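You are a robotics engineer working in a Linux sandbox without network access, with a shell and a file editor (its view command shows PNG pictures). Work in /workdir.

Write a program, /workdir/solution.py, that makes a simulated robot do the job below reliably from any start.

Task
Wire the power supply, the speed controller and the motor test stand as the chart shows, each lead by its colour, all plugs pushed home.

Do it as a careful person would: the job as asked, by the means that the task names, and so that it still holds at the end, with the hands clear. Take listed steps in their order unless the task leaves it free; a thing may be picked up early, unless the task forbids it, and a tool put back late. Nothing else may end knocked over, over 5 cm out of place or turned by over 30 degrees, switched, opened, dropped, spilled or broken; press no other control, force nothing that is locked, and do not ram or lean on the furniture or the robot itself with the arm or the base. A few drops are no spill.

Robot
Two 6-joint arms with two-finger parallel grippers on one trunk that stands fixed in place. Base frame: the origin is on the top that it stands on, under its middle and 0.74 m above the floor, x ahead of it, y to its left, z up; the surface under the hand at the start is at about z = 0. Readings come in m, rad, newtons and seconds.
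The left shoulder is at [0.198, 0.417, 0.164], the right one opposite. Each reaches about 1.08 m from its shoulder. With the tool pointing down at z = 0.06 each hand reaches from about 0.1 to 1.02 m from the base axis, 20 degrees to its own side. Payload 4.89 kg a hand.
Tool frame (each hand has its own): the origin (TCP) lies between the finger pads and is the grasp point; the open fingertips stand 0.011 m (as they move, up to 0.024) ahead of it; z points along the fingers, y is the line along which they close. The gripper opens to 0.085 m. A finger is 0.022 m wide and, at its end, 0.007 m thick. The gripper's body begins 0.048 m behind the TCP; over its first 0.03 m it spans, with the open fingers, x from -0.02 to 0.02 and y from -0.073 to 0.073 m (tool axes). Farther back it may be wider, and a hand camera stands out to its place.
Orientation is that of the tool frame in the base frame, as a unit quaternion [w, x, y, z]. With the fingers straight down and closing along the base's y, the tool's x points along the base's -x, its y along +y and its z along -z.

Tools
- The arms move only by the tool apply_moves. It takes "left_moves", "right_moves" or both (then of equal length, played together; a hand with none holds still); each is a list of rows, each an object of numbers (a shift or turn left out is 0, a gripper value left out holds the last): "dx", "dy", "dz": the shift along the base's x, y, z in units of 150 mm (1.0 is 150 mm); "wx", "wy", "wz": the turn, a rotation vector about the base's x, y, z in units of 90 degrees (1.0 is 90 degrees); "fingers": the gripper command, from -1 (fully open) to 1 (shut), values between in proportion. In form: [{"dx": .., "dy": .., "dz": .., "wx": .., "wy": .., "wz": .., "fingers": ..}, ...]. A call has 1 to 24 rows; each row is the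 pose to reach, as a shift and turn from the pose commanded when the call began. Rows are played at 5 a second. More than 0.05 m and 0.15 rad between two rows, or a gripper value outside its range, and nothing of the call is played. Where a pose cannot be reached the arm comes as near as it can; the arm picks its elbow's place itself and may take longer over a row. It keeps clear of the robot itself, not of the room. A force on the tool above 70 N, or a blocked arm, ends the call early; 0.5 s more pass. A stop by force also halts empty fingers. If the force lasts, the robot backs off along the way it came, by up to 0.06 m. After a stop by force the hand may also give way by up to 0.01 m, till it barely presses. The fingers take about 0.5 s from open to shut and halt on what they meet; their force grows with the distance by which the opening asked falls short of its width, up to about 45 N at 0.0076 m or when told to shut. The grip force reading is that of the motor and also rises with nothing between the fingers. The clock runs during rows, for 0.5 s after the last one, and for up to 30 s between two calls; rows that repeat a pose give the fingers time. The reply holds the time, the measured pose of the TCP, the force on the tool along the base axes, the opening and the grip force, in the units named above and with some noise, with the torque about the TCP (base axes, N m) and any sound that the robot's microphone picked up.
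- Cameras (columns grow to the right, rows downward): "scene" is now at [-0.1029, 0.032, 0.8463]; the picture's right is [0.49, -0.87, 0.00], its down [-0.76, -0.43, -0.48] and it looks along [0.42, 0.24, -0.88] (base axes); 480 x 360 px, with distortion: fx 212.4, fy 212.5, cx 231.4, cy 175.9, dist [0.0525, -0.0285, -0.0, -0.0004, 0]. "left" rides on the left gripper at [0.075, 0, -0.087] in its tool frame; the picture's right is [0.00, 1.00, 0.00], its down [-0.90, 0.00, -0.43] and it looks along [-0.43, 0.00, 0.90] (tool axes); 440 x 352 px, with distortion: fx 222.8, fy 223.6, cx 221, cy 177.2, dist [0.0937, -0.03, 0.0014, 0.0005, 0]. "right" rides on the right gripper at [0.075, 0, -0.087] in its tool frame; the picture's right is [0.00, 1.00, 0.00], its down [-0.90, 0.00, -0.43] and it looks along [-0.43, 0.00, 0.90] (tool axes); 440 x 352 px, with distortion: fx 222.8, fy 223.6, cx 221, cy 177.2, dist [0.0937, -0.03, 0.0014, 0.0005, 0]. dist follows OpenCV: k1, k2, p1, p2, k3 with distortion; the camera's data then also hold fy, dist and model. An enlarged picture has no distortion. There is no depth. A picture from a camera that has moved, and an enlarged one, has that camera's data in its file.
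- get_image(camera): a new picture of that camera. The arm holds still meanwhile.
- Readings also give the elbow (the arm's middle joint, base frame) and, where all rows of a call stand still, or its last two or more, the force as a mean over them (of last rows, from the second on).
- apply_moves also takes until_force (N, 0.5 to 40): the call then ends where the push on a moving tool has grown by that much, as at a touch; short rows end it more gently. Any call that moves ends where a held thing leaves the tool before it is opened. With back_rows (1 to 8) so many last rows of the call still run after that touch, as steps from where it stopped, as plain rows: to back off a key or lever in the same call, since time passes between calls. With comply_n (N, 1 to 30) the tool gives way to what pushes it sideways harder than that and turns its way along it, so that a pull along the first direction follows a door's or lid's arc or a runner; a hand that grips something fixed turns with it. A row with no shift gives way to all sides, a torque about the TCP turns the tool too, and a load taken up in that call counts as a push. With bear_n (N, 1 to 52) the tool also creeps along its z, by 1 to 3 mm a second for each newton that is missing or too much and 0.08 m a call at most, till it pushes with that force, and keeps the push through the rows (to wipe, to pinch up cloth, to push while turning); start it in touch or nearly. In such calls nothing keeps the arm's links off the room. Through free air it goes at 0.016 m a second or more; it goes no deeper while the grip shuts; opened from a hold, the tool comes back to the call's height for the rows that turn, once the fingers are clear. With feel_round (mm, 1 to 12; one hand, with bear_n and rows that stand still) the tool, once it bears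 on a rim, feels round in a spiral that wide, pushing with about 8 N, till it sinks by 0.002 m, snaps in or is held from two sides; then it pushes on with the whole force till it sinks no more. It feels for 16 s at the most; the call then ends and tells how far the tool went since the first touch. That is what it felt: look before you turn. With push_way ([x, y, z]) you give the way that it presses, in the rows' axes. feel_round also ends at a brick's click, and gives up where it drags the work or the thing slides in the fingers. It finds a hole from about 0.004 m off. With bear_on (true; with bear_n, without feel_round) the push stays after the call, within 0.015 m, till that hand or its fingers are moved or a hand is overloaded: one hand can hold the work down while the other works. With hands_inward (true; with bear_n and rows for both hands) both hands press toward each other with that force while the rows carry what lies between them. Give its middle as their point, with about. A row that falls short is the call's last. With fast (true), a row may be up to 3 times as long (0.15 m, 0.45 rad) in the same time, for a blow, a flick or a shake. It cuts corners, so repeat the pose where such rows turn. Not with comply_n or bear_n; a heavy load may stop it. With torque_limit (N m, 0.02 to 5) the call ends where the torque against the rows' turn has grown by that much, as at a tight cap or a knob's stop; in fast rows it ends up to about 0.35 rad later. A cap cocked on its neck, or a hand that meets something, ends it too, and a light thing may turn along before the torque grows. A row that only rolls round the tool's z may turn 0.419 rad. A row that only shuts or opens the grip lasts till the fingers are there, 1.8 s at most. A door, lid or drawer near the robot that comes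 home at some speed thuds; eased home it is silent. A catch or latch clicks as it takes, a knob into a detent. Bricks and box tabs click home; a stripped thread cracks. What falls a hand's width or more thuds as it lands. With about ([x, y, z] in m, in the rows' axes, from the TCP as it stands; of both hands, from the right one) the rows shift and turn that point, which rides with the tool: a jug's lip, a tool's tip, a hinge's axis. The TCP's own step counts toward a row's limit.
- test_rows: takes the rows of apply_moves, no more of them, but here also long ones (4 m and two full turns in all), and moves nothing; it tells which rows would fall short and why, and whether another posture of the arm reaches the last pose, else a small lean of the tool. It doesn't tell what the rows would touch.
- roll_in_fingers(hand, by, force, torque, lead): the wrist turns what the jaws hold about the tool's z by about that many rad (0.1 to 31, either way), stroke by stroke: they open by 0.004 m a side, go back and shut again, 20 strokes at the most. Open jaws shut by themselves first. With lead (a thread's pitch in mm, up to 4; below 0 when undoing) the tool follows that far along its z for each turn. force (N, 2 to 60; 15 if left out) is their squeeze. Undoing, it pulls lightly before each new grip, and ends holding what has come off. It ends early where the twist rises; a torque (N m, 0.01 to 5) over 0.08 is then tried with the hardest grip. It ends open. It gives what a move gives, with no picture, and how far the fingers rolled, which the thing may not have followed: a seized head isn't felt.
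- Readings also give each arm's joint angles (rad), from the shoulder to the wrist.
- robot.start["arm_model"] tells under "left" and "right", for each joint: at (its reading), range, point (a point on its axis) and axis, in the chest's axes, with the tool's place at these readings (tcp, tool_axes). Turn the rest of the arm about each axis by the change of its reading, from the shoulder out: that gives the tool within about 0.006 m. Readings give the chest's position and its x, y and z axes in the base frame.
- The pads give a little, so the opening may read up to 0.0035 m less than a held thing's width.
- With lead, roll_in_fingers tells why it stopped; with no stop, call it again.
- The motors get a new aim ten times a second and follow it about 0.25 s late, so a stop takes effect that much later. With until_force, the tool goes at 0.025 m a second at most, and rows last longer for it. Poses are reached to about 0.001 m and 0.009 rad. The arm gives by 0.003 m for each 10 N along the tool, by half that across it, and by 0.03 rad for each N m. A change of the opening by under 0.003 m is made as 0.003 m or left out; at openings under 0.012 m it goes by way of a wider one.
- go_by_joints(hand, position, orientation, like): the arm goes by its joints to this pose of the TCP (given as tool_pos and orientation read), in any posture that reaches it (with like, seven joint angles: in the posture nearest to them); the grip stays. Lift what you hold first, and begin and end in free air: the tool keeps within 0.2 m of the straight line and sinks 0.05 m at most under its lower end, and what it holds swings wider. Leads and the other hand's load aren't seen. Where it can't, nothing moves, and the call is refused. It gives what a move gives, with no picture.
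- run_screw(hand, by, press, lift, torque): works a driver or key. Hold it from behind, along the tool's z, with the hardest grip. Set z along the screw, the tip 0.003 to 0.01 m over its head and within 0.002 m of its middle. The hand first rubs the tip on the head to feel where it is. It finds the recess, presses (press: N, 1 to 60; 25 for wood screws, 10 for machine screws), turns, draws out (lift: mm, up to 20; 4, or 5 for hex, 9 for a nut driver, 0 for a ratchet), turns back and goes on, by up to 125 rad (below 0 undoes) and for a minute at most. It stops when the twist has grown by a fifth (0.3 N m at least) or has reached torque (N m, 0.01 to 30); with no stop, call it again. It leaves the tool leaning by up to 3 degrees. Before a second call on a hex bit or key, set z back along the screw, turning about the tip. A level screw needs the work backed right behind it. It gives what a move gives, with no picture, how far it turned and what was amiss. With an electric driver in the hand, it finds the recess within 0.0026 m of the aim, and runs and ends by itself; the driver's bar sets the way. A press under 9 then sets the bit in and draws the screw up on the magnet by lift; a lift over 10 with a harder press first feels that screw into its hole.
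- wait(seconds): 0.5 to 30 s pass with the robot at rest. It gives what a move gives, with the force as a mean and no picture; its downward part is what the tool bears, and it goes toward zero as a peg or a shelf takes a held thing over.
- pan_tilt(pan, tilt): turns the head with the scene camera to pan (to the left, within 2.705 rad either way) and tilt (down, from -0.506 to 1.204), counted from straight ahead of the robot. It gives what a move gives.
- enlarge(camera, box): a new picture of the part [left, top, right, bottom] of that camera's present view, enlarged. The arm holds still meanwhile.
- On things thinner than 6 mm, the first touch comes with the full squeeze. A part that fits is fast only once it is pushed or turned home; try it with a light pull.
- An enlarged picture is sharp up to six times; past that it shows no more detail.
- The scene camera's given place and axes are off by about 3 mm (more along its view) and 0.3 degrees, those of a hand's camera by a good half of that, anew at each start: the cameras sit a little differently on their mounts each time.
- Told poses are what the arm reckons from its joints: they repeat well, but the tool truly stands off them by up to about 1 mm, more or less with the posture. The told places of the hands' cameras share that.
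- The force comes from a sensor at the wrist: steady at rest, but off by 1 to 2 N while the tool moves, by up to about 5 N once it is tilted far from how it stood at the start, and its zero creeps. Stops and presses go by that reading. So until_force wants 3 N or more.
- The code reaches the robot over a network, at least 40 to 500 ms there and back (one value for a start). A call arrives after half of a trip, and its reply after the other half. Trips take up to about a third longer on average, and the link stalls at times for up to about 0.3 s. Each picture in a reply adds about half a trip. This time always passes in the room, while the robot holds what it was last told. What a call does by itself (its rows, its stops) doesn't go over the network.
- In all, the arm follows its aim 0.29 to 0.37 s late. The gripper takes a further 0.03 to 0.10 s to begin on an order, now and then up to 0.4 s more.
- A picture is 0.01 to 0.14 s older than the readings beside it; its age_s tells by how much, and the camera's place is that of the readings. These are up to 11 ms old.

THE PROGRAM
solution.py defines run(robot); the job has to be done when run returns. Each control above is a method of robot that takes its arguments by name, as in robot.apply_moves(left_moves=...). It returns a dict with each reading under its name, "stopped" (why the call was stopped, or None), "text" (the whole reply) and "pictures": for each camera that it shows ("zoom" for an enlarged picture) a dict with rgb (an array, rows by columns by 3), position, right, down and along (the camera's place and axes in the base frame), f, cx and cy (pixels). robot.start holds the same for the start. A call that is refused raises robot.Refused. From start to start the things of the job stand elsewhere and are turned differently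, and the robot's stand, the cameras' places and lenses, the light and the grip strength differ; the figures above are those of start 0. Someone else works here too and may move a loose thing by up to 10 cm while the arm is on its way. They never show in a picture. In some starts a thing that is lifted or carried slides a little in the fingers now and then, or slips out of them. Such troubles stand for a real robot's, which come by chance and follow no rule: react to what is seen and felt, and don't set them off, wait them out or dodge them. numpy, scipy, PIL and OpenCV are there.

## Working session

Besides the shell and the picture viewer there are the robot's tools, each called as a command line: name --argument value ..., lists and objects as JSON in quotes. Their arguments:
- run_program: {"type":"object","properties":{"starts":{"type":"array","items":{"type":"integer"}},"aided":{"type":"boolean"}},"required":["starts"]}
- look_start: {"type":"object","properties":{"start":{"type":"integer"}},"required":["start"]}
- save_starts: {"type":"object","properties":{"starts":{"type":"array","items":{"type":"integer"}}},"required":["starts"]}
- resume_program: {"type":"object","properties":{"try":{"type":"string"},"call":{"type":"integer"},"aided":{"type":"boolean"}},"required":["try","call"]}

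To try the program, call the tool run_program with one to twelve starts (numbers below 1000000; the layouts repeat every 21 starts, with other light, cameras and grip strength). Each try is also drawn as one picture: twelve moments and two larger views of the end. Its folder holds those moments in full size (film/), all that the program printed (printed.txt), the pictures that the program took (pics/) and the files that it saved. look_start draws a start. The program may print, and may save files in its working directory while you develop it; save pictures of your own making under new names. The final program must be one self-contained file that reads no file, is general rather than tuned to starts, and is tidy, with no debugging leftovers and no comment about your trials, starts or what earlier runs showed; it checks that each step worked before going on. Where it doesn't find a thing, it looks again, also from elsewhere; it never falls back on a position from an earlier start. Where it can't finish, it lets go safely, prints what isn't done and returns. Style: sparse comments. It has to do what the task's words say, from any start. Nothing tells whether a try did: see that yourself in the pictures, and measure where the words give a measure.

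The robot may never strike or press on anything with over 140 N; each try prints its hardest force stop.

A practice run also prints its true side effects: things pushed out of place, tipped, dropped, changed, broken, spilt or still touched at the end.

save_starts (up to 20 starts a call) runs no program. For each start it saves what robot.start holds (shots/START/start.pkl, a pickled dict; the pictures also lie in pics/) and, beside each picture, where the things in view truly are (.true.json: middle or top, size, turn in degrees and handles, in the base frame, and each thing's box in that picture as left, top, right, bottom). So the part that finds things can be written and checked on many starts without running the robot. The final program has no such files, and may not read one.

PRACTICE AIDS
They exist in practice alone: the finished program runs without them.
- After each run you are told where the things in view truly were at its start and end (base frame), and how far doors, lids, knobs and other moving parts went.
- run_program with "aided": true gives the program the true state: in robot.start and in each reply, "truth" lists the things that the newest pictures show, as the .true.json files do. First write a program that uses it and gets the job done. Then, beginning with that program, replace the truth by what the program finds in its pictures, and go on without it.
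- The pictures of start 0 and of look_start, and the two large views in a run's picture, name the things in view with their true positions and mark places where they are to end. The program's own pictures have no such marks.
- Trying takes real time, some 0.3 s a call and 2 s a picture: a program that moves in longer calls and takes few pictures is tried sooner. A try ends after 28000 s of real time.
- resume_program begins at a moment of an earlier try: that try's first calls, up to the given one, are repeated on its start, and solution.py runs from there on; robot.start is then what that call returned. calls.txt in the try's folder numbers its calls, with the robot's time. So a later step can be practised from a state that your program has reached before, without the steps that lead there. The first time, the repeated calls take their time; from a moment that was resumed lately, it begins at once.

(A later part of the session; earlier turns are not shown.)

```bash
cd /workdir/dev; sed -n 1,420p parts/d_job.py
```

```text
# ---------------------------------------------------------------- the job

TAKE, SET = rad(45), rad(-45)
NARROW, PINCH = .024, .018
GRIPPED = .0095, .014
GRIP_AT = .0205
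PIN_WAY = np.array([1, 0, 1]) / np.sqrt(2)
PIN_TIP = PAD_CORNER + .0055 * np.array([1, 0, -1]) / np.sqrt(2) + (GRIP_AT + PIN) * PIN_WAY
PIN_AXES = np.array([PIN_WAY, [0, 1, 0], np.array([1, 0, -1]) / np.sqrt(2)])
CORD_END = PIN_TIP - (PIN + BARREL + RELIEF) * PIN_WAY
LANES = np.arange(.09, .175, .01)
SKEWS = sorted(np.linspace(-.7, .7, 15), key=abs)
DANGLE, HANG, TRAIL = .36, .045, .235
SURVEYS = ((-.32, 0, .32), .115), ((-.38, -.14, .14, .38), .15)
SNAG = 12.
ROUNDS = 32
NOTHING = np.zeros((0, 3))

Grasp = namedtuple('Grasp', 'cost plug pose opening')
Landing = namedtuple('Landing', 'cost socket poses plug')
Sighting = namedtuple('Sighting', 'tip pitch ring clear')


def over(grasp):
    return shifted(grasp, .11 * UP - .03 * toward(grasp[3]))


class Job:
    def __init__(self, robot):
        self.robot = robot
        shoulder = np.add(robot.start['chest position'], robot.start['arm_model']['left']['point'][0])
        self.room = Room(shoulder)
        self.hand = Hand(robot, self.room)
        self.wiring = {}
        self.sockets = None
        self.seated = {}
        self.doubted, self.rechecked = set(), set()
        self.plugs, self.cords = {}, {}
        self.colour = None
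        self.misses = dict.fromkeys(INKS, 0)
        self.shunned, self.tried = NOTHING, NOTHING

    # ---- finding things

    def raise_arms(self):
        """Lifts both hands and parks the right one high over its own shoulder."""
        def rows(side, goal, count):
            shift = (goal - np.array(self.hand.reply[side + '_tool_pos'])) / .15
            return [dict(zip(('dx', 'dy', 'dz'), map(float, shift * k / count))) for k in range(1, count + 1)]

        tops = {side: np.r_[self.hand.reply[side + '_tool_pos'][:2], .42] for side in ('left', 'right')}
        self.hand.call('apply_moves', **{side + '_moves': rows(side, top, 6) for side, top in tops.items()})
        self.hand.call('apply_moves', right_moves=rows('right', np.array([.3, -.29, .69]), 18))

    def look_from(self, eye, pitch, height=.2):
        self.hand.travel(pose_with(CAMERA, eye, np.pi, rad(pitch)), height, opening=OPEN, rest=2)

    def find_units(self):
        for y in (.3, .1, .5, .2):
            self.look_from((.36, y, .52), 20, .4)
            row = find_row(self.hand.view(), y)
            if row is not None:
                self.room.row = row
                self.sockets = place(row, SOCKET_AT)
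                self.update_room()
                return
        raise Setback('the controller and the motor stand are not to be seen')

    def study_chart(self):
        y = .27
        for other in (.1, .45, .2, .35, 0, .55):
            self.look_from((.29, y, .47), -25, .4)
            chart = find_chart(self.hand.view())
            if chart is not None and abs(chart[1] - y) < .09:
                wiring = read_chart(self.hand.zoom(place(chart, on_chart([(0, .17)]))[0], 1.2), chart)
                if wiring:
                    self.room.chart, self.wiring = chart, wiring
                    return
            y = other if chart is None or abs(chart[1] - y) < .02 else chart[1]
        raise Setback('the chart cannot be read')

    def find_sockets(self):
        rough = place(self.room.row, SOCKET_AT)
        for unit in map(list, UNITS):
            middle = rough[unit].mean(0)
            for x, y, z in ((.04, 0, .27), (.08, .05, .25), (.08, -.05, .3), (.13, 0, .25)):
                self.look_from(middle + [x, y, z], 12)
                rings = find_rings(self.hand.zoom(middle, 1.9), rough[unit])
                if rings is not None:
                    self.sockets[unit] = rings
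                    break
            else:
                raise Setback('the socket %s is not to be seen' % SOCKETS[unit[0]])
        slope, _ = np.polyfit(self.sockets[:, 1], self.sockets[:, 0], 1)
        middle = (self.sockets - place((0, 0, -slope), SOCKET_AT)).mean(0)
        self.room.row = np.array([middle[0], middle[1], -slope])
        self.update_room()

    def solids(self):
        """Boxes round the units and the seated plugs, in the row's frame."""
        boxes = [(np.array(low), np.array(high)) for _, low, high in HOUSINGS]
        tops = within(self.room.row, self.sockets)
        return boxes + [(tops[k] - [RADIUS, RADIUS, 0], tops[k] + [RADIUS, RADIUS, .04]) for k in self.seated]

    def update_room(self):
        beyond = [((-1, .49, 0), (1, 2, .08)), ((-1, -2, 0), (1, -.64, .08))]
        self.room.boxes = self.solids() + beyond
        self.room.cord_ends = [self.sockets[k] + .052 * UP for k in self.seated]

    def bench(self, view, low, high, cell):
        for lo, hi in self.solids():
            view.hide(place(self.room.row, grid(*zip(lo - .002, hi + .002)).reshape(-1, 3)))
        edge = CHART_WIDTH / 2 + .004
        view.hide(place(self.room.chart, on_chart(grid([-edge, edge], [-.004, CHART_LENGTH + .01]).reshape(-1, 2))))
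        return Bench(view, low, high, cell)

    def open_colours(self):
        return [colour for colour, ends in self.wiring.items() if not self.seated.keys() >= set(ends)]

    def anchor(self, colour):
        """The socket that holds one end of this lead, if any."""
        return next((k for k in self.wiring[colour] if k in self.seated), None)

    def spanned(self, socket):
        """Whether a lead that is already wired passes this socket."""
        return any(a < socket < b and a in self.seated and b in self.seated for a, b in self.wiring.values())

    def by_shoulder(self, colour):
        """Whether the slack of this lead, once wired, could lean on the arm's foot behind the units."""
        ends = list(self.wiring[colour])
        return ends[0] in UNITS[0] and abs(self.sockets[ends, 1].mean() - self.room.base[1]) < .135

    def survey(self, stations, out):
        """Looks along the bench for the leads."""
        plugs, cords = {c: [] for c in self.open_colours()}, {c: [NOTHING] for c in INKS}
        eyes = place(self.room.row, np.array([(out, y, .4) for y in stations]))
        if abs(eyes[0, 1] - self.hand.pose[1]) > abs(eyes[-1, 1] - self.hand.pose[1]):
            eyes = eyes[::-1]
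        for eye in eyes:
            if self.room.clearance(self.room.unwound(pose_with(CAMERA, eye, np.pi, rad(5)))[None], OPEN) < .01:
                continue
            self.look_from(eye, 5)
            view = self.hand.zoom(eye * [1, 1, 0] + [.015, 0, 0], 1.6)
            bench = self.bench(view, eye - [.2, .24, 0], eye + [.24, .24, 0], .001)
            for colour in plugs:
                plugs[colour] += [p._replace(score=p.score - abs(p.front[1] - eye[1])) for p in bench.plugs(colour)]
            for colour in cords:
                cords[colour].append(bench.cord(colour))
        self.plugs = {colour: distinct(found) for colour, found in plugs.items()}
        self.cords = {colour: np.concatenate(found) for colour, found in cords.items()}

    # ---- planning

    def other_leads(self, colour):
        return np.concatenate([points for c, points in self.cords.items() if c != colour])

    def gap_for(self, pose, opening):
        """The room that the hand has when it comes down to grip something."""
        return min(self.room.clearance(steps([over(pose), shifted(pose, .04 * UP), pose]), opening),
                   self.room.clearance(over(pose)[None], OPEN) - .007)

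    def upright(self, spot, bearing, opening):
        """The pose that grips at a spot straight from above, if there is room."""
        poses = np.array([self.room.unwound(pose_with(FINGER_END, spot, bearing + d, 0)) for d in (0, np.pi)])
        poses = poses[np.argsort(np.abs(self.room.posture(poses)[1]))]
        return next((pose for pose in poses if self.gap_for(pose, opening) > .003), None)

    def grasp(self, plug, others=NOTHING, least=NARROW):
        """The best way to take a lying plug: aslant, ready for a socket, or else upright, to lay it better."""
        spot = (plug.front - GRIP_AT * toward(plug.bearing)) * [1, 1, 0] + .0005 * UP
        near = np.abs(within((*spot[:2], plug.bearing), others))
        crowd = .5 * min(1, ((near[:, 0] < .014) & (near[:, 1] < .013)).sum() / 8)
        crowd += .2 * min(1, ((near[:, 0] < .03) & (near[:, 1] < .021)).sum() / 20)
        crowd += (np.linalg.norm(self.tried - plug.front, axis=1) < .012).sum()
        found = []
        for skew in SKEWS:
            if found and crowd + abs(skew) > min(g.cost for g in found):
                break
            opening = least + .02 * skew ** 2
            pose = self.room.unwound(pose_with(PAD_CORNER, spot, plug.bearing + skew, TAKE))
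            gap = self.gap_for(pose, opening)
            if gap > .003:
                found.append(Grasp(crowd + abs(skew) + .3 * ramp(gap, .012, .003), plug, pose, opening))
        if not found:
            pose = self.upright(middle_of(plug) * [1, 1, 0] + .002 * UP, plug.bearing, least)
            return None if pose is None else Grasp(crowd + .9, plug, pose, least)
        return min(found, key=lambda g: g.cost)

    def seat_pose(self, socket, bearing, height):
        return self.room.unwound(pose_with(PIN_TIP, self.sockets[socket] + height * UP, bearing, SET))

    def before(self, socket, bearing):
        return shifted(self.seat_pose(socket, bearing, .035), .03 * toward(bearing))

    def approaches(self, socket):
        """Bearings from which the hand can seat a plug in this socket, best first."""
        found = []
        for turn in rad([0, 10, -10, 20, -20, 30, -30, 40, -40]):
            bearing = self.room.row[2] + turn
            seat = self.seat_pose(socket, bearing, -PIN)
            path = steps([self.before(socket, bearing), shifted(seat, .03 * UP), shifted(seat, .012 * UP)])
            away = steps([shifted(seat, .004 * UP), shifted(seat, .03 * toward(bearing) + .008 * UP)])
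            turned = [[0, 0, 0, d, 0] for d in (-.04, .04)]
            gap = min(self.room.clearance(np.concatenate([path + d, away[::-1] + d]), NARROW) for d in turned)
            if gap > .004:
                found.append(bearing)
        return found

    def lying(self, colour, lane, y, bearing):
        """A plug laid in the lane, and how awkward it would be to take it from about there."""
        plug = Plug(colour, place(self.room.row, np.array([lane, y, RADIUS])), self.room.row[2] + bearing, 0)
        off = within((*middle_of(plug)[:2], plug.bearing), self.other_leads(colour))
        cost = 1 - np.exp(-np.exp(-(off[:, 0] / .04) ** 2 - (off[:, 1] / .025) ** 2).sum() / 100)
        cost += .5 * ramp(within(self.room.chart, plug.front)[0], -.07, -.02)
        return plug, cost + .5 * (np.linalg.norm(self.shunned - plug.front, axis=1) < .03).sum()

    def handy(self, plug):
        """Whether a plug could be taken aslant even if it came to lie a little differently."""
        strays = (plug._replace(front=plug.front + [.015 * a, 0, 0], bearing=plug.bearing + b)
                  for a, b in product((-1, 1), np.sign(plug.bearing) * np.array([-.5, .1])))
        return all(grasp and grasp.pose[4] for grasp in map(self.grasp, strays))

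    def berths(self, near):
        """Handy places in the lane for the free plug of the present lead, best first."""
        anchor = self.anchor(self.colour)
        y = within(self.room.row, near if anchor is None else self.sockets[anchor])[1]
        options = []
        for lane, side, out in product(LANES[::2], (-1, 1), (.04, .08, .12, .2, -.04) if anchor is None else (.15, .18, .21)):
            plug, cost = self.lying(self.colour, lane, y + side * out, side * np.pi / 2)
            if -.53 < y + side * out < .4 and (anchor is None or np.hypot(lane, out) < .235):
                options.append((cost + 4 * np.linalg.norm(plug.front - near), plug))
        return filter(self.handy, (plug for _, plug in sorted(options, key=lambda o: o[0])))

    def landings(self, colour):
        """Ways to lay a hanging lead's free plug in the lane while the held one goes to a socket, best first."""
        ys = within(self.room.row, self.sockets)[:, 1]
        approaches = {k: self.approaches(k) for k in self.wiring[colour]}
        options = []
        for (first, second), side, lane in product((self.wiring[colour], self.wiring[colour][::-1]), (-1, 1), LANES):
            out = side * np.sqrt(TRAIL ** 2 - lane ** 2)
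            plug, cost = self.lying(colour, lane, ys[first] + out, np.arctan2(out, lane + .03))
            grasp = self.grasp(plug) if approaches[second] and -.53 < ys[first] + out < .4 else None
            taken = self.room.unwound(pose_with(PAD_CORNER, plug.front, side * np.pi / 2, TAKE))
            # Brought round from the far side, the cord takes a twist that keeps its slack from falling back.
            cost += 2 * (self.by_shoulder(colour) and side * (ys[second] - ys[first]) > 0)
            cost += .3 * self.spanned(second)
            for bearing in approaches[first][:4] if grasp else ():
                # With the free plug right behind the hand, the cord would lie across the socket.
                extra = .6 * ramp(side * (plug.bearing - bearing), .65, .2) + .5 * abs(bearing - self.room.row[2])
                roll = min(abs(self.seat_pose(second, b, 0)[3] - taken[3]) for b in approaches[second])
                extra += grasp.cost ** 2 + 1.2 * (roll > 2.5) + 4 * abs(lane - .13)
                options.append((cost + extra, first, bearing, lane, side, plug))
        for cost, first, bearing, lane, side, plug in sorted(options, key=lambda o: o[0]):
            for pitch in rad([-45, -30, -15, 0]):
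                poses = self.trail(first, bearing, lane, side, pitch)
                if self.room.clearance(steps(poses), .012) > .005:
                    yield Landing(cost, first, poses, plug)
                    break

    def trail(self, socket, bearing, lane, side, pitch):
        """Poses that let the free plug touch down, draw it along the lane and end over the socket.

        The cord stays nearly taut, which keeps it off the socket.
        """
        hover = self.seat_pose(socket, bearing, .014)
        y = within(self.room.row, self.sockets[socket])[1]
        poses = []
        for along, z in ((.28, DANGLE), (.26, .27), (.03, .24), (-.02, .17)):
            hanging = place(self.room.row, np.array([lane - .01, y + along * side, z]))
            turned = np.array([pose_with(CORD_END, hanging + HANG * toward(b), b, pitch)
                               for b in np.linspace(hover[3], np.pi, 30)])
            heading, roll = self.room.posture(turned)[:2]
            poses.append(turned[np.argmax((np.abs(roll) < 2.9) & (np.abs(turned[:, 3] - heading - np.pi) < np.pi))])
        return poses + [shifted(hover, .03 * toward(bearing) + .03 * UP), shifted(hover, .008 * UP), hover]

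    def plan_landing(self, colour, start):
        """The best landing that the arm can get to from start, its poses led in by the way there."""
        for landing in islice(self.landings(colour), 12):
            way = self.room.first_clear(start, self.room.routes(start, landing.poses[0], DANGLE), .012)
            if way is not None:
                return way, landing
        raise Setback('no room to lay the %s lead' % colour)

    def tether(self):
        """Tells whether a path keeps the held plug within the cord's length of the lead's seated one."""
        anchor = self.anchor(self.colour)
        if anchor is None:
            return None

        def reach(path):
            ends = path[:, :3] + tool_axes(path) @ CORD_END
            return np.linalg.norm(ends - self.sockets[anchor] - (BARREL + RELIEF) * UP, axis=1).max()

        limit = max(CORD - .018, reach(self.hand.pose[None]) + .003)
        return lambda path: reach(path) < limit

    def arches(self, anchor, socket):
        """Ways for a lead's second plug that lift the slack over the units and drop it behind them."""
        start, fixed, goal = self.hand.pose, self.sockets[anchor], self.sockets[socket]
        span = np.linalg.norm((goal - fixed)[:2])
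        bearings = sorted(self.approaches(socket), key=lambda b: abs(self.seat_pose(socket, b, 0)[3] - start[3]) > 2.5)
        backs = (.02, 0) if self.by_shoulder(self.colour) else (.08, .06, .04, .02, 0)
        if self.spanned(socket) or span > CORD - .05:
            # Coming from behind, the pin would pull the other lead's cord onto the socket.
            backs = (-.03, -.015, 0)
        for unwind, bearing, back, rise in product((0, 1), bearings, backs, (.14, .19, .24)):
            hover = self.seat_pose(socket, bearing, .03)
            slack = np.sqrt(max((CORD - .035) ** 2 - span ** 2 - back ** 2, 0))
            top = fixed[2] + np.clip(slack - .016, .06, .16) - goal[2]
            high = shifted(self.seat_pose(socket, bearing, top), (0 if slack > .07 else .1) * (fixed - goal) * [1, 1, 0])
            lifted = np.array([start[0], .85 * start[1] + .15 * fixed[1], rise,
                               start[3] + .3 * np.clip(high[3] - start[3], -1, 1), start[4] / 3])
            upright = np.array([self.room.row[0] + .15, (lifted + high)[1] / 2, rise, np.pi, 0])
            behind = -back * toward(self.room.row[2])
            way = [lifted] + [upright] * unwind + [shifted(high, .05 * toward(bearing))]
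            if back > 0:
                way += [shifted(high, behind), shifted(hover, behind + .02 * UP), hover]
            else:
                way += [shifted(high, behind), shifted(hover, behind - .016 * UP)]
            yield way + [self.seat_pose(socket, bearing, .014)]

    def choose(self):
        """The lead to go on with, and the best way to take it; leads that span others' sockets come last."""
        def span(colour):
            return abs(np.diff(SOCKET_AT[list(self.wiring[colour]), 1])[0])

        colours = self.open_colours()
        options = []
        for colour in colours:
            a, b = self.wiring[colour]
            covered = sum(span(c) < span(colour) - .02 and any(a < k < b for k in self.wiring[c]) for c in colours)
            grasps = filter(None, (self.grasp(plug, self.other_leads(colour)) for plug in self.plugs[colour]))
            best = min(grasps, key=lambda g: g.cost, default=None)
            cost = (min(best.cost, 1) if best else 1.1) + 1.2 * covered + .2 * (a not in UNITS[0])
            options.append((cost + .3 * self.misses[colour] - 3 * (self.anchor(colour) is not None), colour, best))
        return min(options, key=lambda o: o[0])[1:]

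    def pinches(self, cord, others, middle):
        """Poses that pinch a cord where it runs free, best first: near its ends, and upright rather than aslant."""
        spots = []
        for spot in cord[np.unique(np.round(cord / .008), axis=0, return_index=True)[1]]:
            near = cord[np.linalg.norm(cord - spot, axis=1) < .02]
            if len(near) > 25:
                spread, ways = np.linalg.eigh(np.cov(near[:, :2].T))
                frame = np.r_[near.mean(0)[:2], np.arctan2(ways[1, 1], ways[0, 1])]
                if spread[0] < .0022 ** 2 and spread[1] > .009 ** 2:
                    off = np.abs(within(frame, others))
                    cost = min(1, ((off[:, 0] < .017) & (off[:, 1] < .016)).sum() / 8)
                    cost += .3 * min(1, ((off[:, 0] < .03) & (off[:, 1] < .03)).sum() / 20)
                    cost += (np.linalg.norm(self.shunned - spot, axis=1) < .03).sum()
                    spots.append((cost + 4 * abs(np.linalg.norm(frame[:2] - middle[:2]) - .13), frame))
        spots = [(np.array([x, y, .0005]), bearing) for _, (x, y, bearing) in sorted(spots, key=lambda s: s[0])]
        yield from (pose for pose in (self.upright(*spot, PINCH) for spot in spots) if pose is not None)
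        for lean, (spot, bearing), side, turn in product((.35, .55), spots, (-1, 1), (0, np.pi)):
            pose = self.room.unwound(pose_with(PAD_CORNER, spot, bearing + turn + side * (lean + .15), lean))
            if self.gap_for(pose, PINCH) > .003:
                yield pose

    # ---- handling

    def look_close(self, point):
        return self.bench(self.hand.zoom(point, 2.4), point - .085, point + .085, .0005)

    def close_on(self, pose, opening, least, most):
        """Grips something on the bench; lets go again unless it is as thick as it should be."""
        hand = self.hand
        hand.go([shifted(pose, .035 * UP)], opening=opening, step=.03, rest=0)
        hand.go([shifted(pose, .008 * UP), pose], step=.01)
        hand.close((least + most) / 2)
        if hand.reply['stopped'] or not least < hand.width < most:
            hand.open(opening)
            raise Setback('the fingers do not hold the %s lead alone' % self.colour)

    def take(self, plug):
        """Takes a lying plug aslant, after laying it better if need be."""
        grasp, looks = self.grasp(plug), 0
        for _ in range(7):
            if grasp is None:
                break
            self.hand.travel(over(grasp.pose), opening=OPEN, rest=2)
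            planned, looks = grasp, looks + 1
            if looks < 4:
                bench = self.look_close(middle_of(grasp.plug))
                plug = min(bench.plugs(self.colour), key=lambda p: np.linalg.norm(p.front - grasp.plug.front), default=None)
                if plug is None:
                    raise Setback('the %s plug is not where it should be' % self.colour)
                others = np.concatenate([bench.cord(c) for c in INKS if c != self.colour])
                grasp = self.grasp(plug, others) or self.grasp(plug, others, PINCH)
                log('      close', plug.front, np.degrees(plug.bearing).round(), round(plug.score, 2), 'off', (plug.front - planned.plug.front)[:2], grasp and (round(float(grasp.cost), 2), np.degrees(grasp.pose[3:]).round()))
            if grasp and np.linalg.norm((grasp.pose - planned.pose) * [1, 1, 1, .06, 1]) < .05:
                self.close_on(grasp.pose, grasp.opening, *GRIPPED)
                if grasp.pose[4]:
                    return
                grasp, looks = self.grasp(self.lay(plug)), 0
        raise Setback('no room to take the %s plug' % self.colour)

    def lay(self, plug):
        """Moves a plug that is held upright to a handy place, and lets it go there."""
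        hand = self.hand
        for berth in self.berths(plug.front):
            # The cord turns the plug part of the way back.
            turn = wrap(berth.bearing - plug.bearing)
            goal = np.r_[middle_of(berth)[:2], hand.pose[2] + .001, hand.pose[3] + turn + np.clip(turn / 2, -.4, .4), 0]
            way = [hand.pose, shifted(hand.pose, .025 * UP), shifted(goal, .025 * UP), goal]
            if self.room.clearance(steps(way), max(hand.width, PINCH)) > 0:
                log('LAY', berth.front, np.degrees(berth.bearing))
                hand.go(way[1:], step=.015, snag=SNAG)
                self.leave(.05)
                return berth
        raise Setback('no room to lay the %s plug' % self.colour)

    def check_hold(self):
        if not GRIPPED[0] < self.hand.width < GRIPPED[1]:
            raise Setback('the %s plug has slipped' % self.colour)

    def sight(self, socket, bearing):
        """With the pin over a socket: its tip in the tool frame, the pitch that stands it upright, and the socket."""
        hand = self.hand
        self.check_hold()
        view = hand.zoom(hand.where(PIN_TIP), 4)
```

```bash
cd /workdir/dev; sed -n 420,740p parts/d_job.py
```

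```text
        view = hand.zoom(hand.where(PIN_TIP), 4)
        tip, frame, fit = find_held(view, hand.where(PIN_TIP), PIN_AXES @ hand.axes.T)
        ring, clear = find_ring(view, self.sockets[socket], toward(bearing + np.pi / 2))
        log('      held', (frame * [1e3, 1e3, 57, 57]).round(1), round(fit, 2), 'ring', ((ring - self.sockets[socket]) * 1e3).round(1), round(clear, 2))
        if fit < .62:
            raise Setback('the %s plug sits badly in the fingers' % self.colour)
        pitch = SET + np.clip(frame[2] - np.clip(frame[2], -.035, .035), -.15, .35)
        if clear < .5 or (clear < .68 and np.linalg.norm(ring - self.sockets[socket]) > .0035):
            ring = self.sockets[socket] + .001 * UP
        return Sighting(hand.axes.T @ (tip - hand.pose[:3]), pitch, ring, clear > .68)

    def sweep(self, socket, bearing, seen):
        """Draws the pin low across a socket, from the front, which pushes cords off it."""
        ahead = toward(self.room.row[2])
        ways = ([pose_with(seen.tip, seen.ring + x * ahead + z * UP, bearing, seen.pitch)
                 for x, z in ((0, rise), (front, rise), (front, .002), (-back, .002), (-back, .004))]
                + [self.seat_pose(socket, bearing, .014)]
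                for back, front, rise in product((.034, .024, .014), (.022, .012), (.05, .014)))
        log('SWEEP', SOCKETS[socket])
        self.hand.go_any(ways, self.tether(), step=.012, rest=2, snag=SNAG)

    def enter(self, socket, bearing, seen):
        """Gets the pin into the socket's mouth; gives the tip, the socket and the force reading in free air."""
        hand, depth = self.hand, 0
        for attempt in range(5):
            if attempt:
                hand.go([shifted(hand.pose, .008 * UP), self.seat_pose(socket, bearing, .014)], step=.01, rest=2)
                seen = self.sight(socket, bearing)
            line = (seen.tip - hand.camera) / np.linalg.norm(seen.tip - hand.camera)
            tip, ring = seen.tip + depth * line, seen.ring
            hand.go([pose_with(tip, ring + .003 * UP, bearing, seen.pitch)], step=.006, rest=2)
            zero = hand.force[2]
            for force in (8, 9, 14):
                hand.press(zero + force, 5)
                sunk = (ring - hand.where(tip))[2]
                log('      tip', ((hand.where(tip) - ring) * 1e3).round(1), 'depth %.1f' % (depth * 1e3))
                if sunk > .0035 or (sunk < .0022 and hand.force[2] - zero > 4):
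                    break
            if sunk <= .0035:
                # On the rim, the height of the touch tells how far along the line of sight the tip really is.
                depth += np.clip(sunk / (hand.axes @ line)[2], -.005, .005)
                if attempt:
                    hand.press(zero + 12, 3, feel_round=5)
            if (ring - hand.where(tip))[2] > .0035:
                return tip, ring, zero
        raise Setback('the %s plug does not find %s' % (self.colour, SOCKETS[socket]))

    def push(self, forces, floor):
        """Presses down ever harder until the plug has snapped and sinks no more; False if the hand gets too low."""
        hand = self.hand
        for force in forces:
            height, snapped = hand.pose[2], hand.heard['snap']
            hand.press(force, 5)
            if hand.pose[2] < floor or not hand.holds:
                return False
            if snapped and hand.pose[2] > height - .0005:
                return True
        return False

    def shove(self, socket, zero):
        """Pushes a plug home by its shoulder, for when the barrel slides in the fingers; False if none is there."""
        hand, bearing = self.hand, self.seated[socket][3]
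        shoulder = self.seated[socket][:3] + tool_axes(self.seated[socket]) @ PIN_TIP + (PIN + BARREL) * UP
        hand.open(PINCH)
        hand.go([shifted(hand.pose, .015 * UP)], step=.008)
        for pitch in rad([-20, -30, -40]):
            home = self.room.unwound(pose_with(FINGER_END, shoulder - .0045 * np.tan(pitch) * UP, bearing, pitch))
            if self.room.clearance(steps([hand.pose, shifted(home, .014 * UP), home]), PINCH) > 0:
                break
        for proud in (.004, .009, .014):
            hand.go([shifted(home, proud * UP)], step=.012, opening=PINCH, rest=2)
            hand.close(.008)
            if hand.width < .0095:
                break
            hand.open(PINCH)
        if hand.holds:
            self.push(zero + np.array([28, 34, 40, 46]), home[2] - .004)
        log('      shoved', round((hand.pose[2] - home[2]) * 1e3, 1), hand.holds and hand.heard['snap'] > 0)
        return hand.holds

    def seat(self, socket):
        """Pushes the held plug home; if it won't go, sweeps the socket clear and tries once more."""
        hand, bearing = self.hand, self.hand.pose[3]
        for again in (False, True):
            seen = self.sight(socket, bearing)
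            if again or not seen.clear:
                self.sweep(socket, bearing, seen)
                seen = self.sight(socket, bearing)
            hand.heard['snap'] = 0
            tip, ring, zero = self.enter(socket, bearing, seen)
            mouth = ring + np.clip(hand.where(tip) - ring, -.001, .001) * [1, 1, 0]
            self.seated[socket] = pose_with(PIN_TIP, mouth - PIN * UP, bearing, SET)
            self.doubted.add(socket)
            floor = pose_with(tip, ring - PIN * UP, *hand.pose[3:])[2] - .0015
            home = self.push(zero + np.array([20, 25, 30, 35, 40]), floor)
            log('      tip', ((hand.where(tip) - ring) * 1e3).round(1), home)
            if home or (self.shove(socket, zero) and hand.heard['snap']):
                self.doubted.remove(socket)
            self.update_room()
            self.leave()
            if socket not in self.doubted:
                return
            self.unplug(socket)
        raise Setback('the %s plug does not go home in %s' % (self.colour, SOCKETS[socket]))

    def leave(self, distance=.09):
        """Opens and draws the fingers back along their length, which slips them out of loops of cord."""
        hand = self.hand
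        hand.open(max(hand.opening, NARROW))
        start, back = hand.pose, -hand.axes[:, 2]
        for way in (back, UP, UP + [.6, 0, 0], UP - [.5, 0, 0], UP + [0, .5, 0], UP - [0, .5, 0]):
            goal = shifted(start, distance * way)
            if self.room.clearance(goal[None], NARROW) > 0 and hand.follow([goal], step=.02, snag=8.):
                return
        raise Setback('the fingers are caught in a cord')

    def unplug(self, socket):
        """Pulls a plug out and keeps it over its socket; tells whether it had been latched."""
        hand, pose = self.hand, self.seated[socket]
        hand.travel(shifted(pose, .05 * (toward(pose[3]) + UP)), opening=NARROW)
        hand.go([shifted(pose, .03 * toward(pose[3]) + .008 * UP), pose], step=.012, rest=2)
        hand.close(2 * RADIUS)
        pops, zero, gripped = hand.heard['pop'], hand.force[2], hand.width > GRIPPED[0]
        hand.follow([shifted(pose, .03 * UP)], step=.004, rest=2)
        latched, hand.heard['pop'] = hand.heard['pop'] > pops, pops
        stuck = gripped and not latched and (hand.width < GRIPPED[0] or hand.force[2] < zero - 6)
        stuck = stuck and self.shove(socket, zero)
        self.doubted.discard(socket)
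        if stuck:
            self.leave()
            raise Setback('the plug in %s does not come out' % SOCKETS[socket])
        del self.seated[socket]
        self.update_room()
        return latched

    def replug(self):
        """Tries the likeliest of the doubted plugs by pulling it, and seats it again."""
        socket = min(self.doubted, key=lambda k: (k not in self.wiring[self.colour],
                                                  abs(self.sockets[k, 1] - self.hand.pose[1])))
        self.colour = next(colour for colour, ends in self.wiring.items() if socket in ends)
        if not self.unplug(socket):
            self.doubted.clear()
        self.seat(socket)

    def first_end(self):
        """Seats the held plug of a loose lead; tells where the other one should then lie."""
        hand = self.hand
        lifted = shifted(hand.pose, .035 * UP)
        way, landing = self.plan_landing(self.colour, lifted)
        log('LANDING', round(landing.cost, 2), SOCKETS[landing.socket], landing.plug.front, np.degrees(landing.plug.bearing), np.degrees(landing.poses[0][4]))
        hand.go([lifted, way[0]], step=.03, rest=0, snag=SNAG)
        hand.go(way[1:], step=.03, rest=3)
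        self.check_hold()
        self.shunned = np.vstack([self.shunned, landing.plug.front])
        hand.go(landing.poses[1:], step=.027, rest=2)
        self.seat(landing.socket)
        save()
        return landing.plug

    def second_end(self, plug):
        anchor = self.anchor(self.colour)
        socket = sum(self.wiring[self.colour]) - anchor
        self.take(plug)
        self.hand.go([shifted(self.hand.pose, .03 * UP)], step=.015, rest=0, snag=SNAG)
        save('2')
        self.hand.go_any(self.arches(anchor, socket), self.tether(), step=.025, rest=2, snag=SNAG)
        self.seat(socket)
        self.shunned, self.tried = NOTHING, NOTHING
        save('3')

    def draw_out(self):
        """Lifts a lead whose plugs can't be taken by its cord, and lays it out straight where there is room."""
        hand, colour = self.hand, self.colour
        cord = self.cords[colour]
        middle = np.median(cord, 0) if len(cord) else UP
        pose = next(self.pinches(cord, self.other_leads(colour), middle), None)
        if pose is None:
            raise Setback('the %s lead is not within reach' % colour)
        spot = np.r_[pose[:2], RADIUS]
        hand.travel(over(pose), opening=OPEN, rest=2)
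        bench = self.look_close(spot)
        cord = bench.cord(colour)
        pose = next(self.pinches(cord[np.linalg.norm(cord - spot, axis=1) < .05],
                                 np.concatenate([bench.cord(c) for c in INKS if c != colour]), middle), None)
        self.shunned = np.vstack([self.shunned, spot])
        if pose is None:
            raise Setback('the %s cord is not where it should be' % colour)
        places = [(*self.lying(colour, lane, y, side * np.pi / 2), lane, y, side)
                  for lane, y, side in product(LANES[2::2], np.arange(-.33, .34, .06), (-1, 1)) if side * y > -.1]
        for plug, _, lane, y, side in sorted(places, key=lambda p: p[1] + .3 * np.linalg.norm(p[0].front - spot)):
            poses = [np.r_[place(self.room.row, np.array([lane, y + side * along, z])), np.pi, 0]
                     for along, z in ((.08, DANGLE + .02), (.06, .29), (-.17, .2), (-.29, .06), (-.3, .035))]
            if self.room.clearance(steps(poses), PINCH) > .008 and self.handy(plug):
                break
        else:
            raise Setback('no room to lay the %s lead' % colour)
        log('DRAW', pose, 'to', plug.front, side)
        self.close_on(pose, PINCH, .002, .008)
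        hand.go([shifted(pose, .035 * UP)], step=.015, rest=0, snag=SNAG)
        hand.go_any(self.room.routes(hand.pose, poses[0], DANGLE), step=.03, rest=3, snag=SNAG)
        hand.go(poses[1:], step=.025)
        self.leave()

    def wire_next(self):
        for stations, out in SURVEYS:
            self.survey(stations, out)
            self.colour, grasp = self.choose()
            report(self, self.colour, grasp)
            if self.plugs[self.colour]:
                break
        anchor = self.anchor(self.colour)
        if grasp is None or self.misses[self.colour] % 3 == 2:
            if anchor is None:
                self.draw_out()
                self.misses[self.colour] = 0
                return
            self.unplug(anchor)
            self.check_hold()
            self.misses[self.colour] = 0
            self.second_end(self.first_end())
            return
        try:
            if anchor is None:
                self.take(grasp.plug)
            self.second_end(self.first_end() if anchor is None else grasp.plug)
        except Setback:
            self.tried = np.vstack([self.tried, grasp.plug.front])
            raise

    def set_down(self):
        """Brings what the hand holds down to the lane nearby."""
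        hand = self.hand
        hand.follow([shifted(hand.pose, .03 * UP)], step=.01, snag=SNAG)
        grasps = filter(None, map(self.grasp, islice(self.berths(hand.pose[:3] * [1, 1, 0]), 5)))
        plain = (np.r_[self.room.row[0] + lane, hand.pose[1], .045, bearing, 0]
                 for bearing, lane in product((hand.pose[3], np.pi), LANES[::2]))
        ways = (way + [shifted(goal, .012 * UP)] for goal in chain((g.pose for g in grasps if g.pose[4]), plain)
                for way in chain([[over(goal)]], self.room.routes(hand.pose, over(goal), .15)))
        for _ in range(3):
            poses = self.room.first_clear(hand.pose, ways, hand.width, self.tether())
            if poses is None or hand.follow(poses, step=.025, snag=SNAG) or not hand.holds:
                return

    def let_go(self):
        """Frees the hand after a setback."""
        hand = self.hand
        with suppress(Setback, self.robot.Refused):
            if hand.holds and hand.pose[2] > .05:
                self.set_down()
        with suppress(Setback, self.robot.Refused):
            if hand.opening < OPEN:
                self.leave()

    def prepare(self):
        self.raise_arms()
        self.find_units()
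        self.study_chart()
        self.hand.calibrate()
        self.find_sockets()

    def empty_sockets(self):
        """Looks over the units for sockets without a plug."""
        empty = set()
        for unit in UNITS:
            middle = self.sockets[list(unit)].mean(0)
            self.look_from(middle + [.12, 0, .27], 32, .3)
            view = self.hand.zoom(middle + .015 * UP, 1.9)
            empty |= {k for k in unit if not plug_stands(view, self.sockets[k])}
        return empty

    def work(self):
        """Wires lead after lead; a step that fails is tried again in another way."""
        for _ in range(ROUNDS):
            try:
                save()
                if self.hand.heard['pop']:
                    self.hand.heard['pop'] = 0
                    self.doubted |= self.seated.keys()
                if self.doubted:
                    log('DOUBT', self.doubted)
                    self.replug()
                elif self.open_colours():
                    self.wire_next()
                else:
                    self.doubted = self.empty_sockets() - self.rechecked
                    self.rechecked |= self.doubted
                    if not self.doubted:
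                        return
            except (Setback, self.robot.Refused) as trouble:
                print('Trying again:', trouble)
                log('SETBACK', trouble)
                self.misses[self.colour or self.open_colours()[0]] += 1
                self.let_go()
        raise Setback('too many setbacks; the wiring has not been checked')

    def withdraw(self):
        with suppress(Setback, self.robot.Refused):
            self.hand.go([shifted(self.hand.pose, max(0, .25 - self.hand.pose[2]) * UP)])
            if self.room.row is not None:
                self.look_from(place(self.room.row, np.array([.13, 0, .5])), 20, .3)


def run(robot):
    job = Job(robot)
    try:
        job.prepare()
        job.work()
    except (Setback, robot.Refused) as trouble:
        print('Stopped:', trouble)
    job.withdraw()
    for colour in job.open_colours() if job.wiring else INKS:
        print('Not done: the %s lead is not plugged in at both ends.' % colour)
    for socket in job.doubted:
        print('Not done: the plug in %s may not be home.' % SOCKETS[socket])
```

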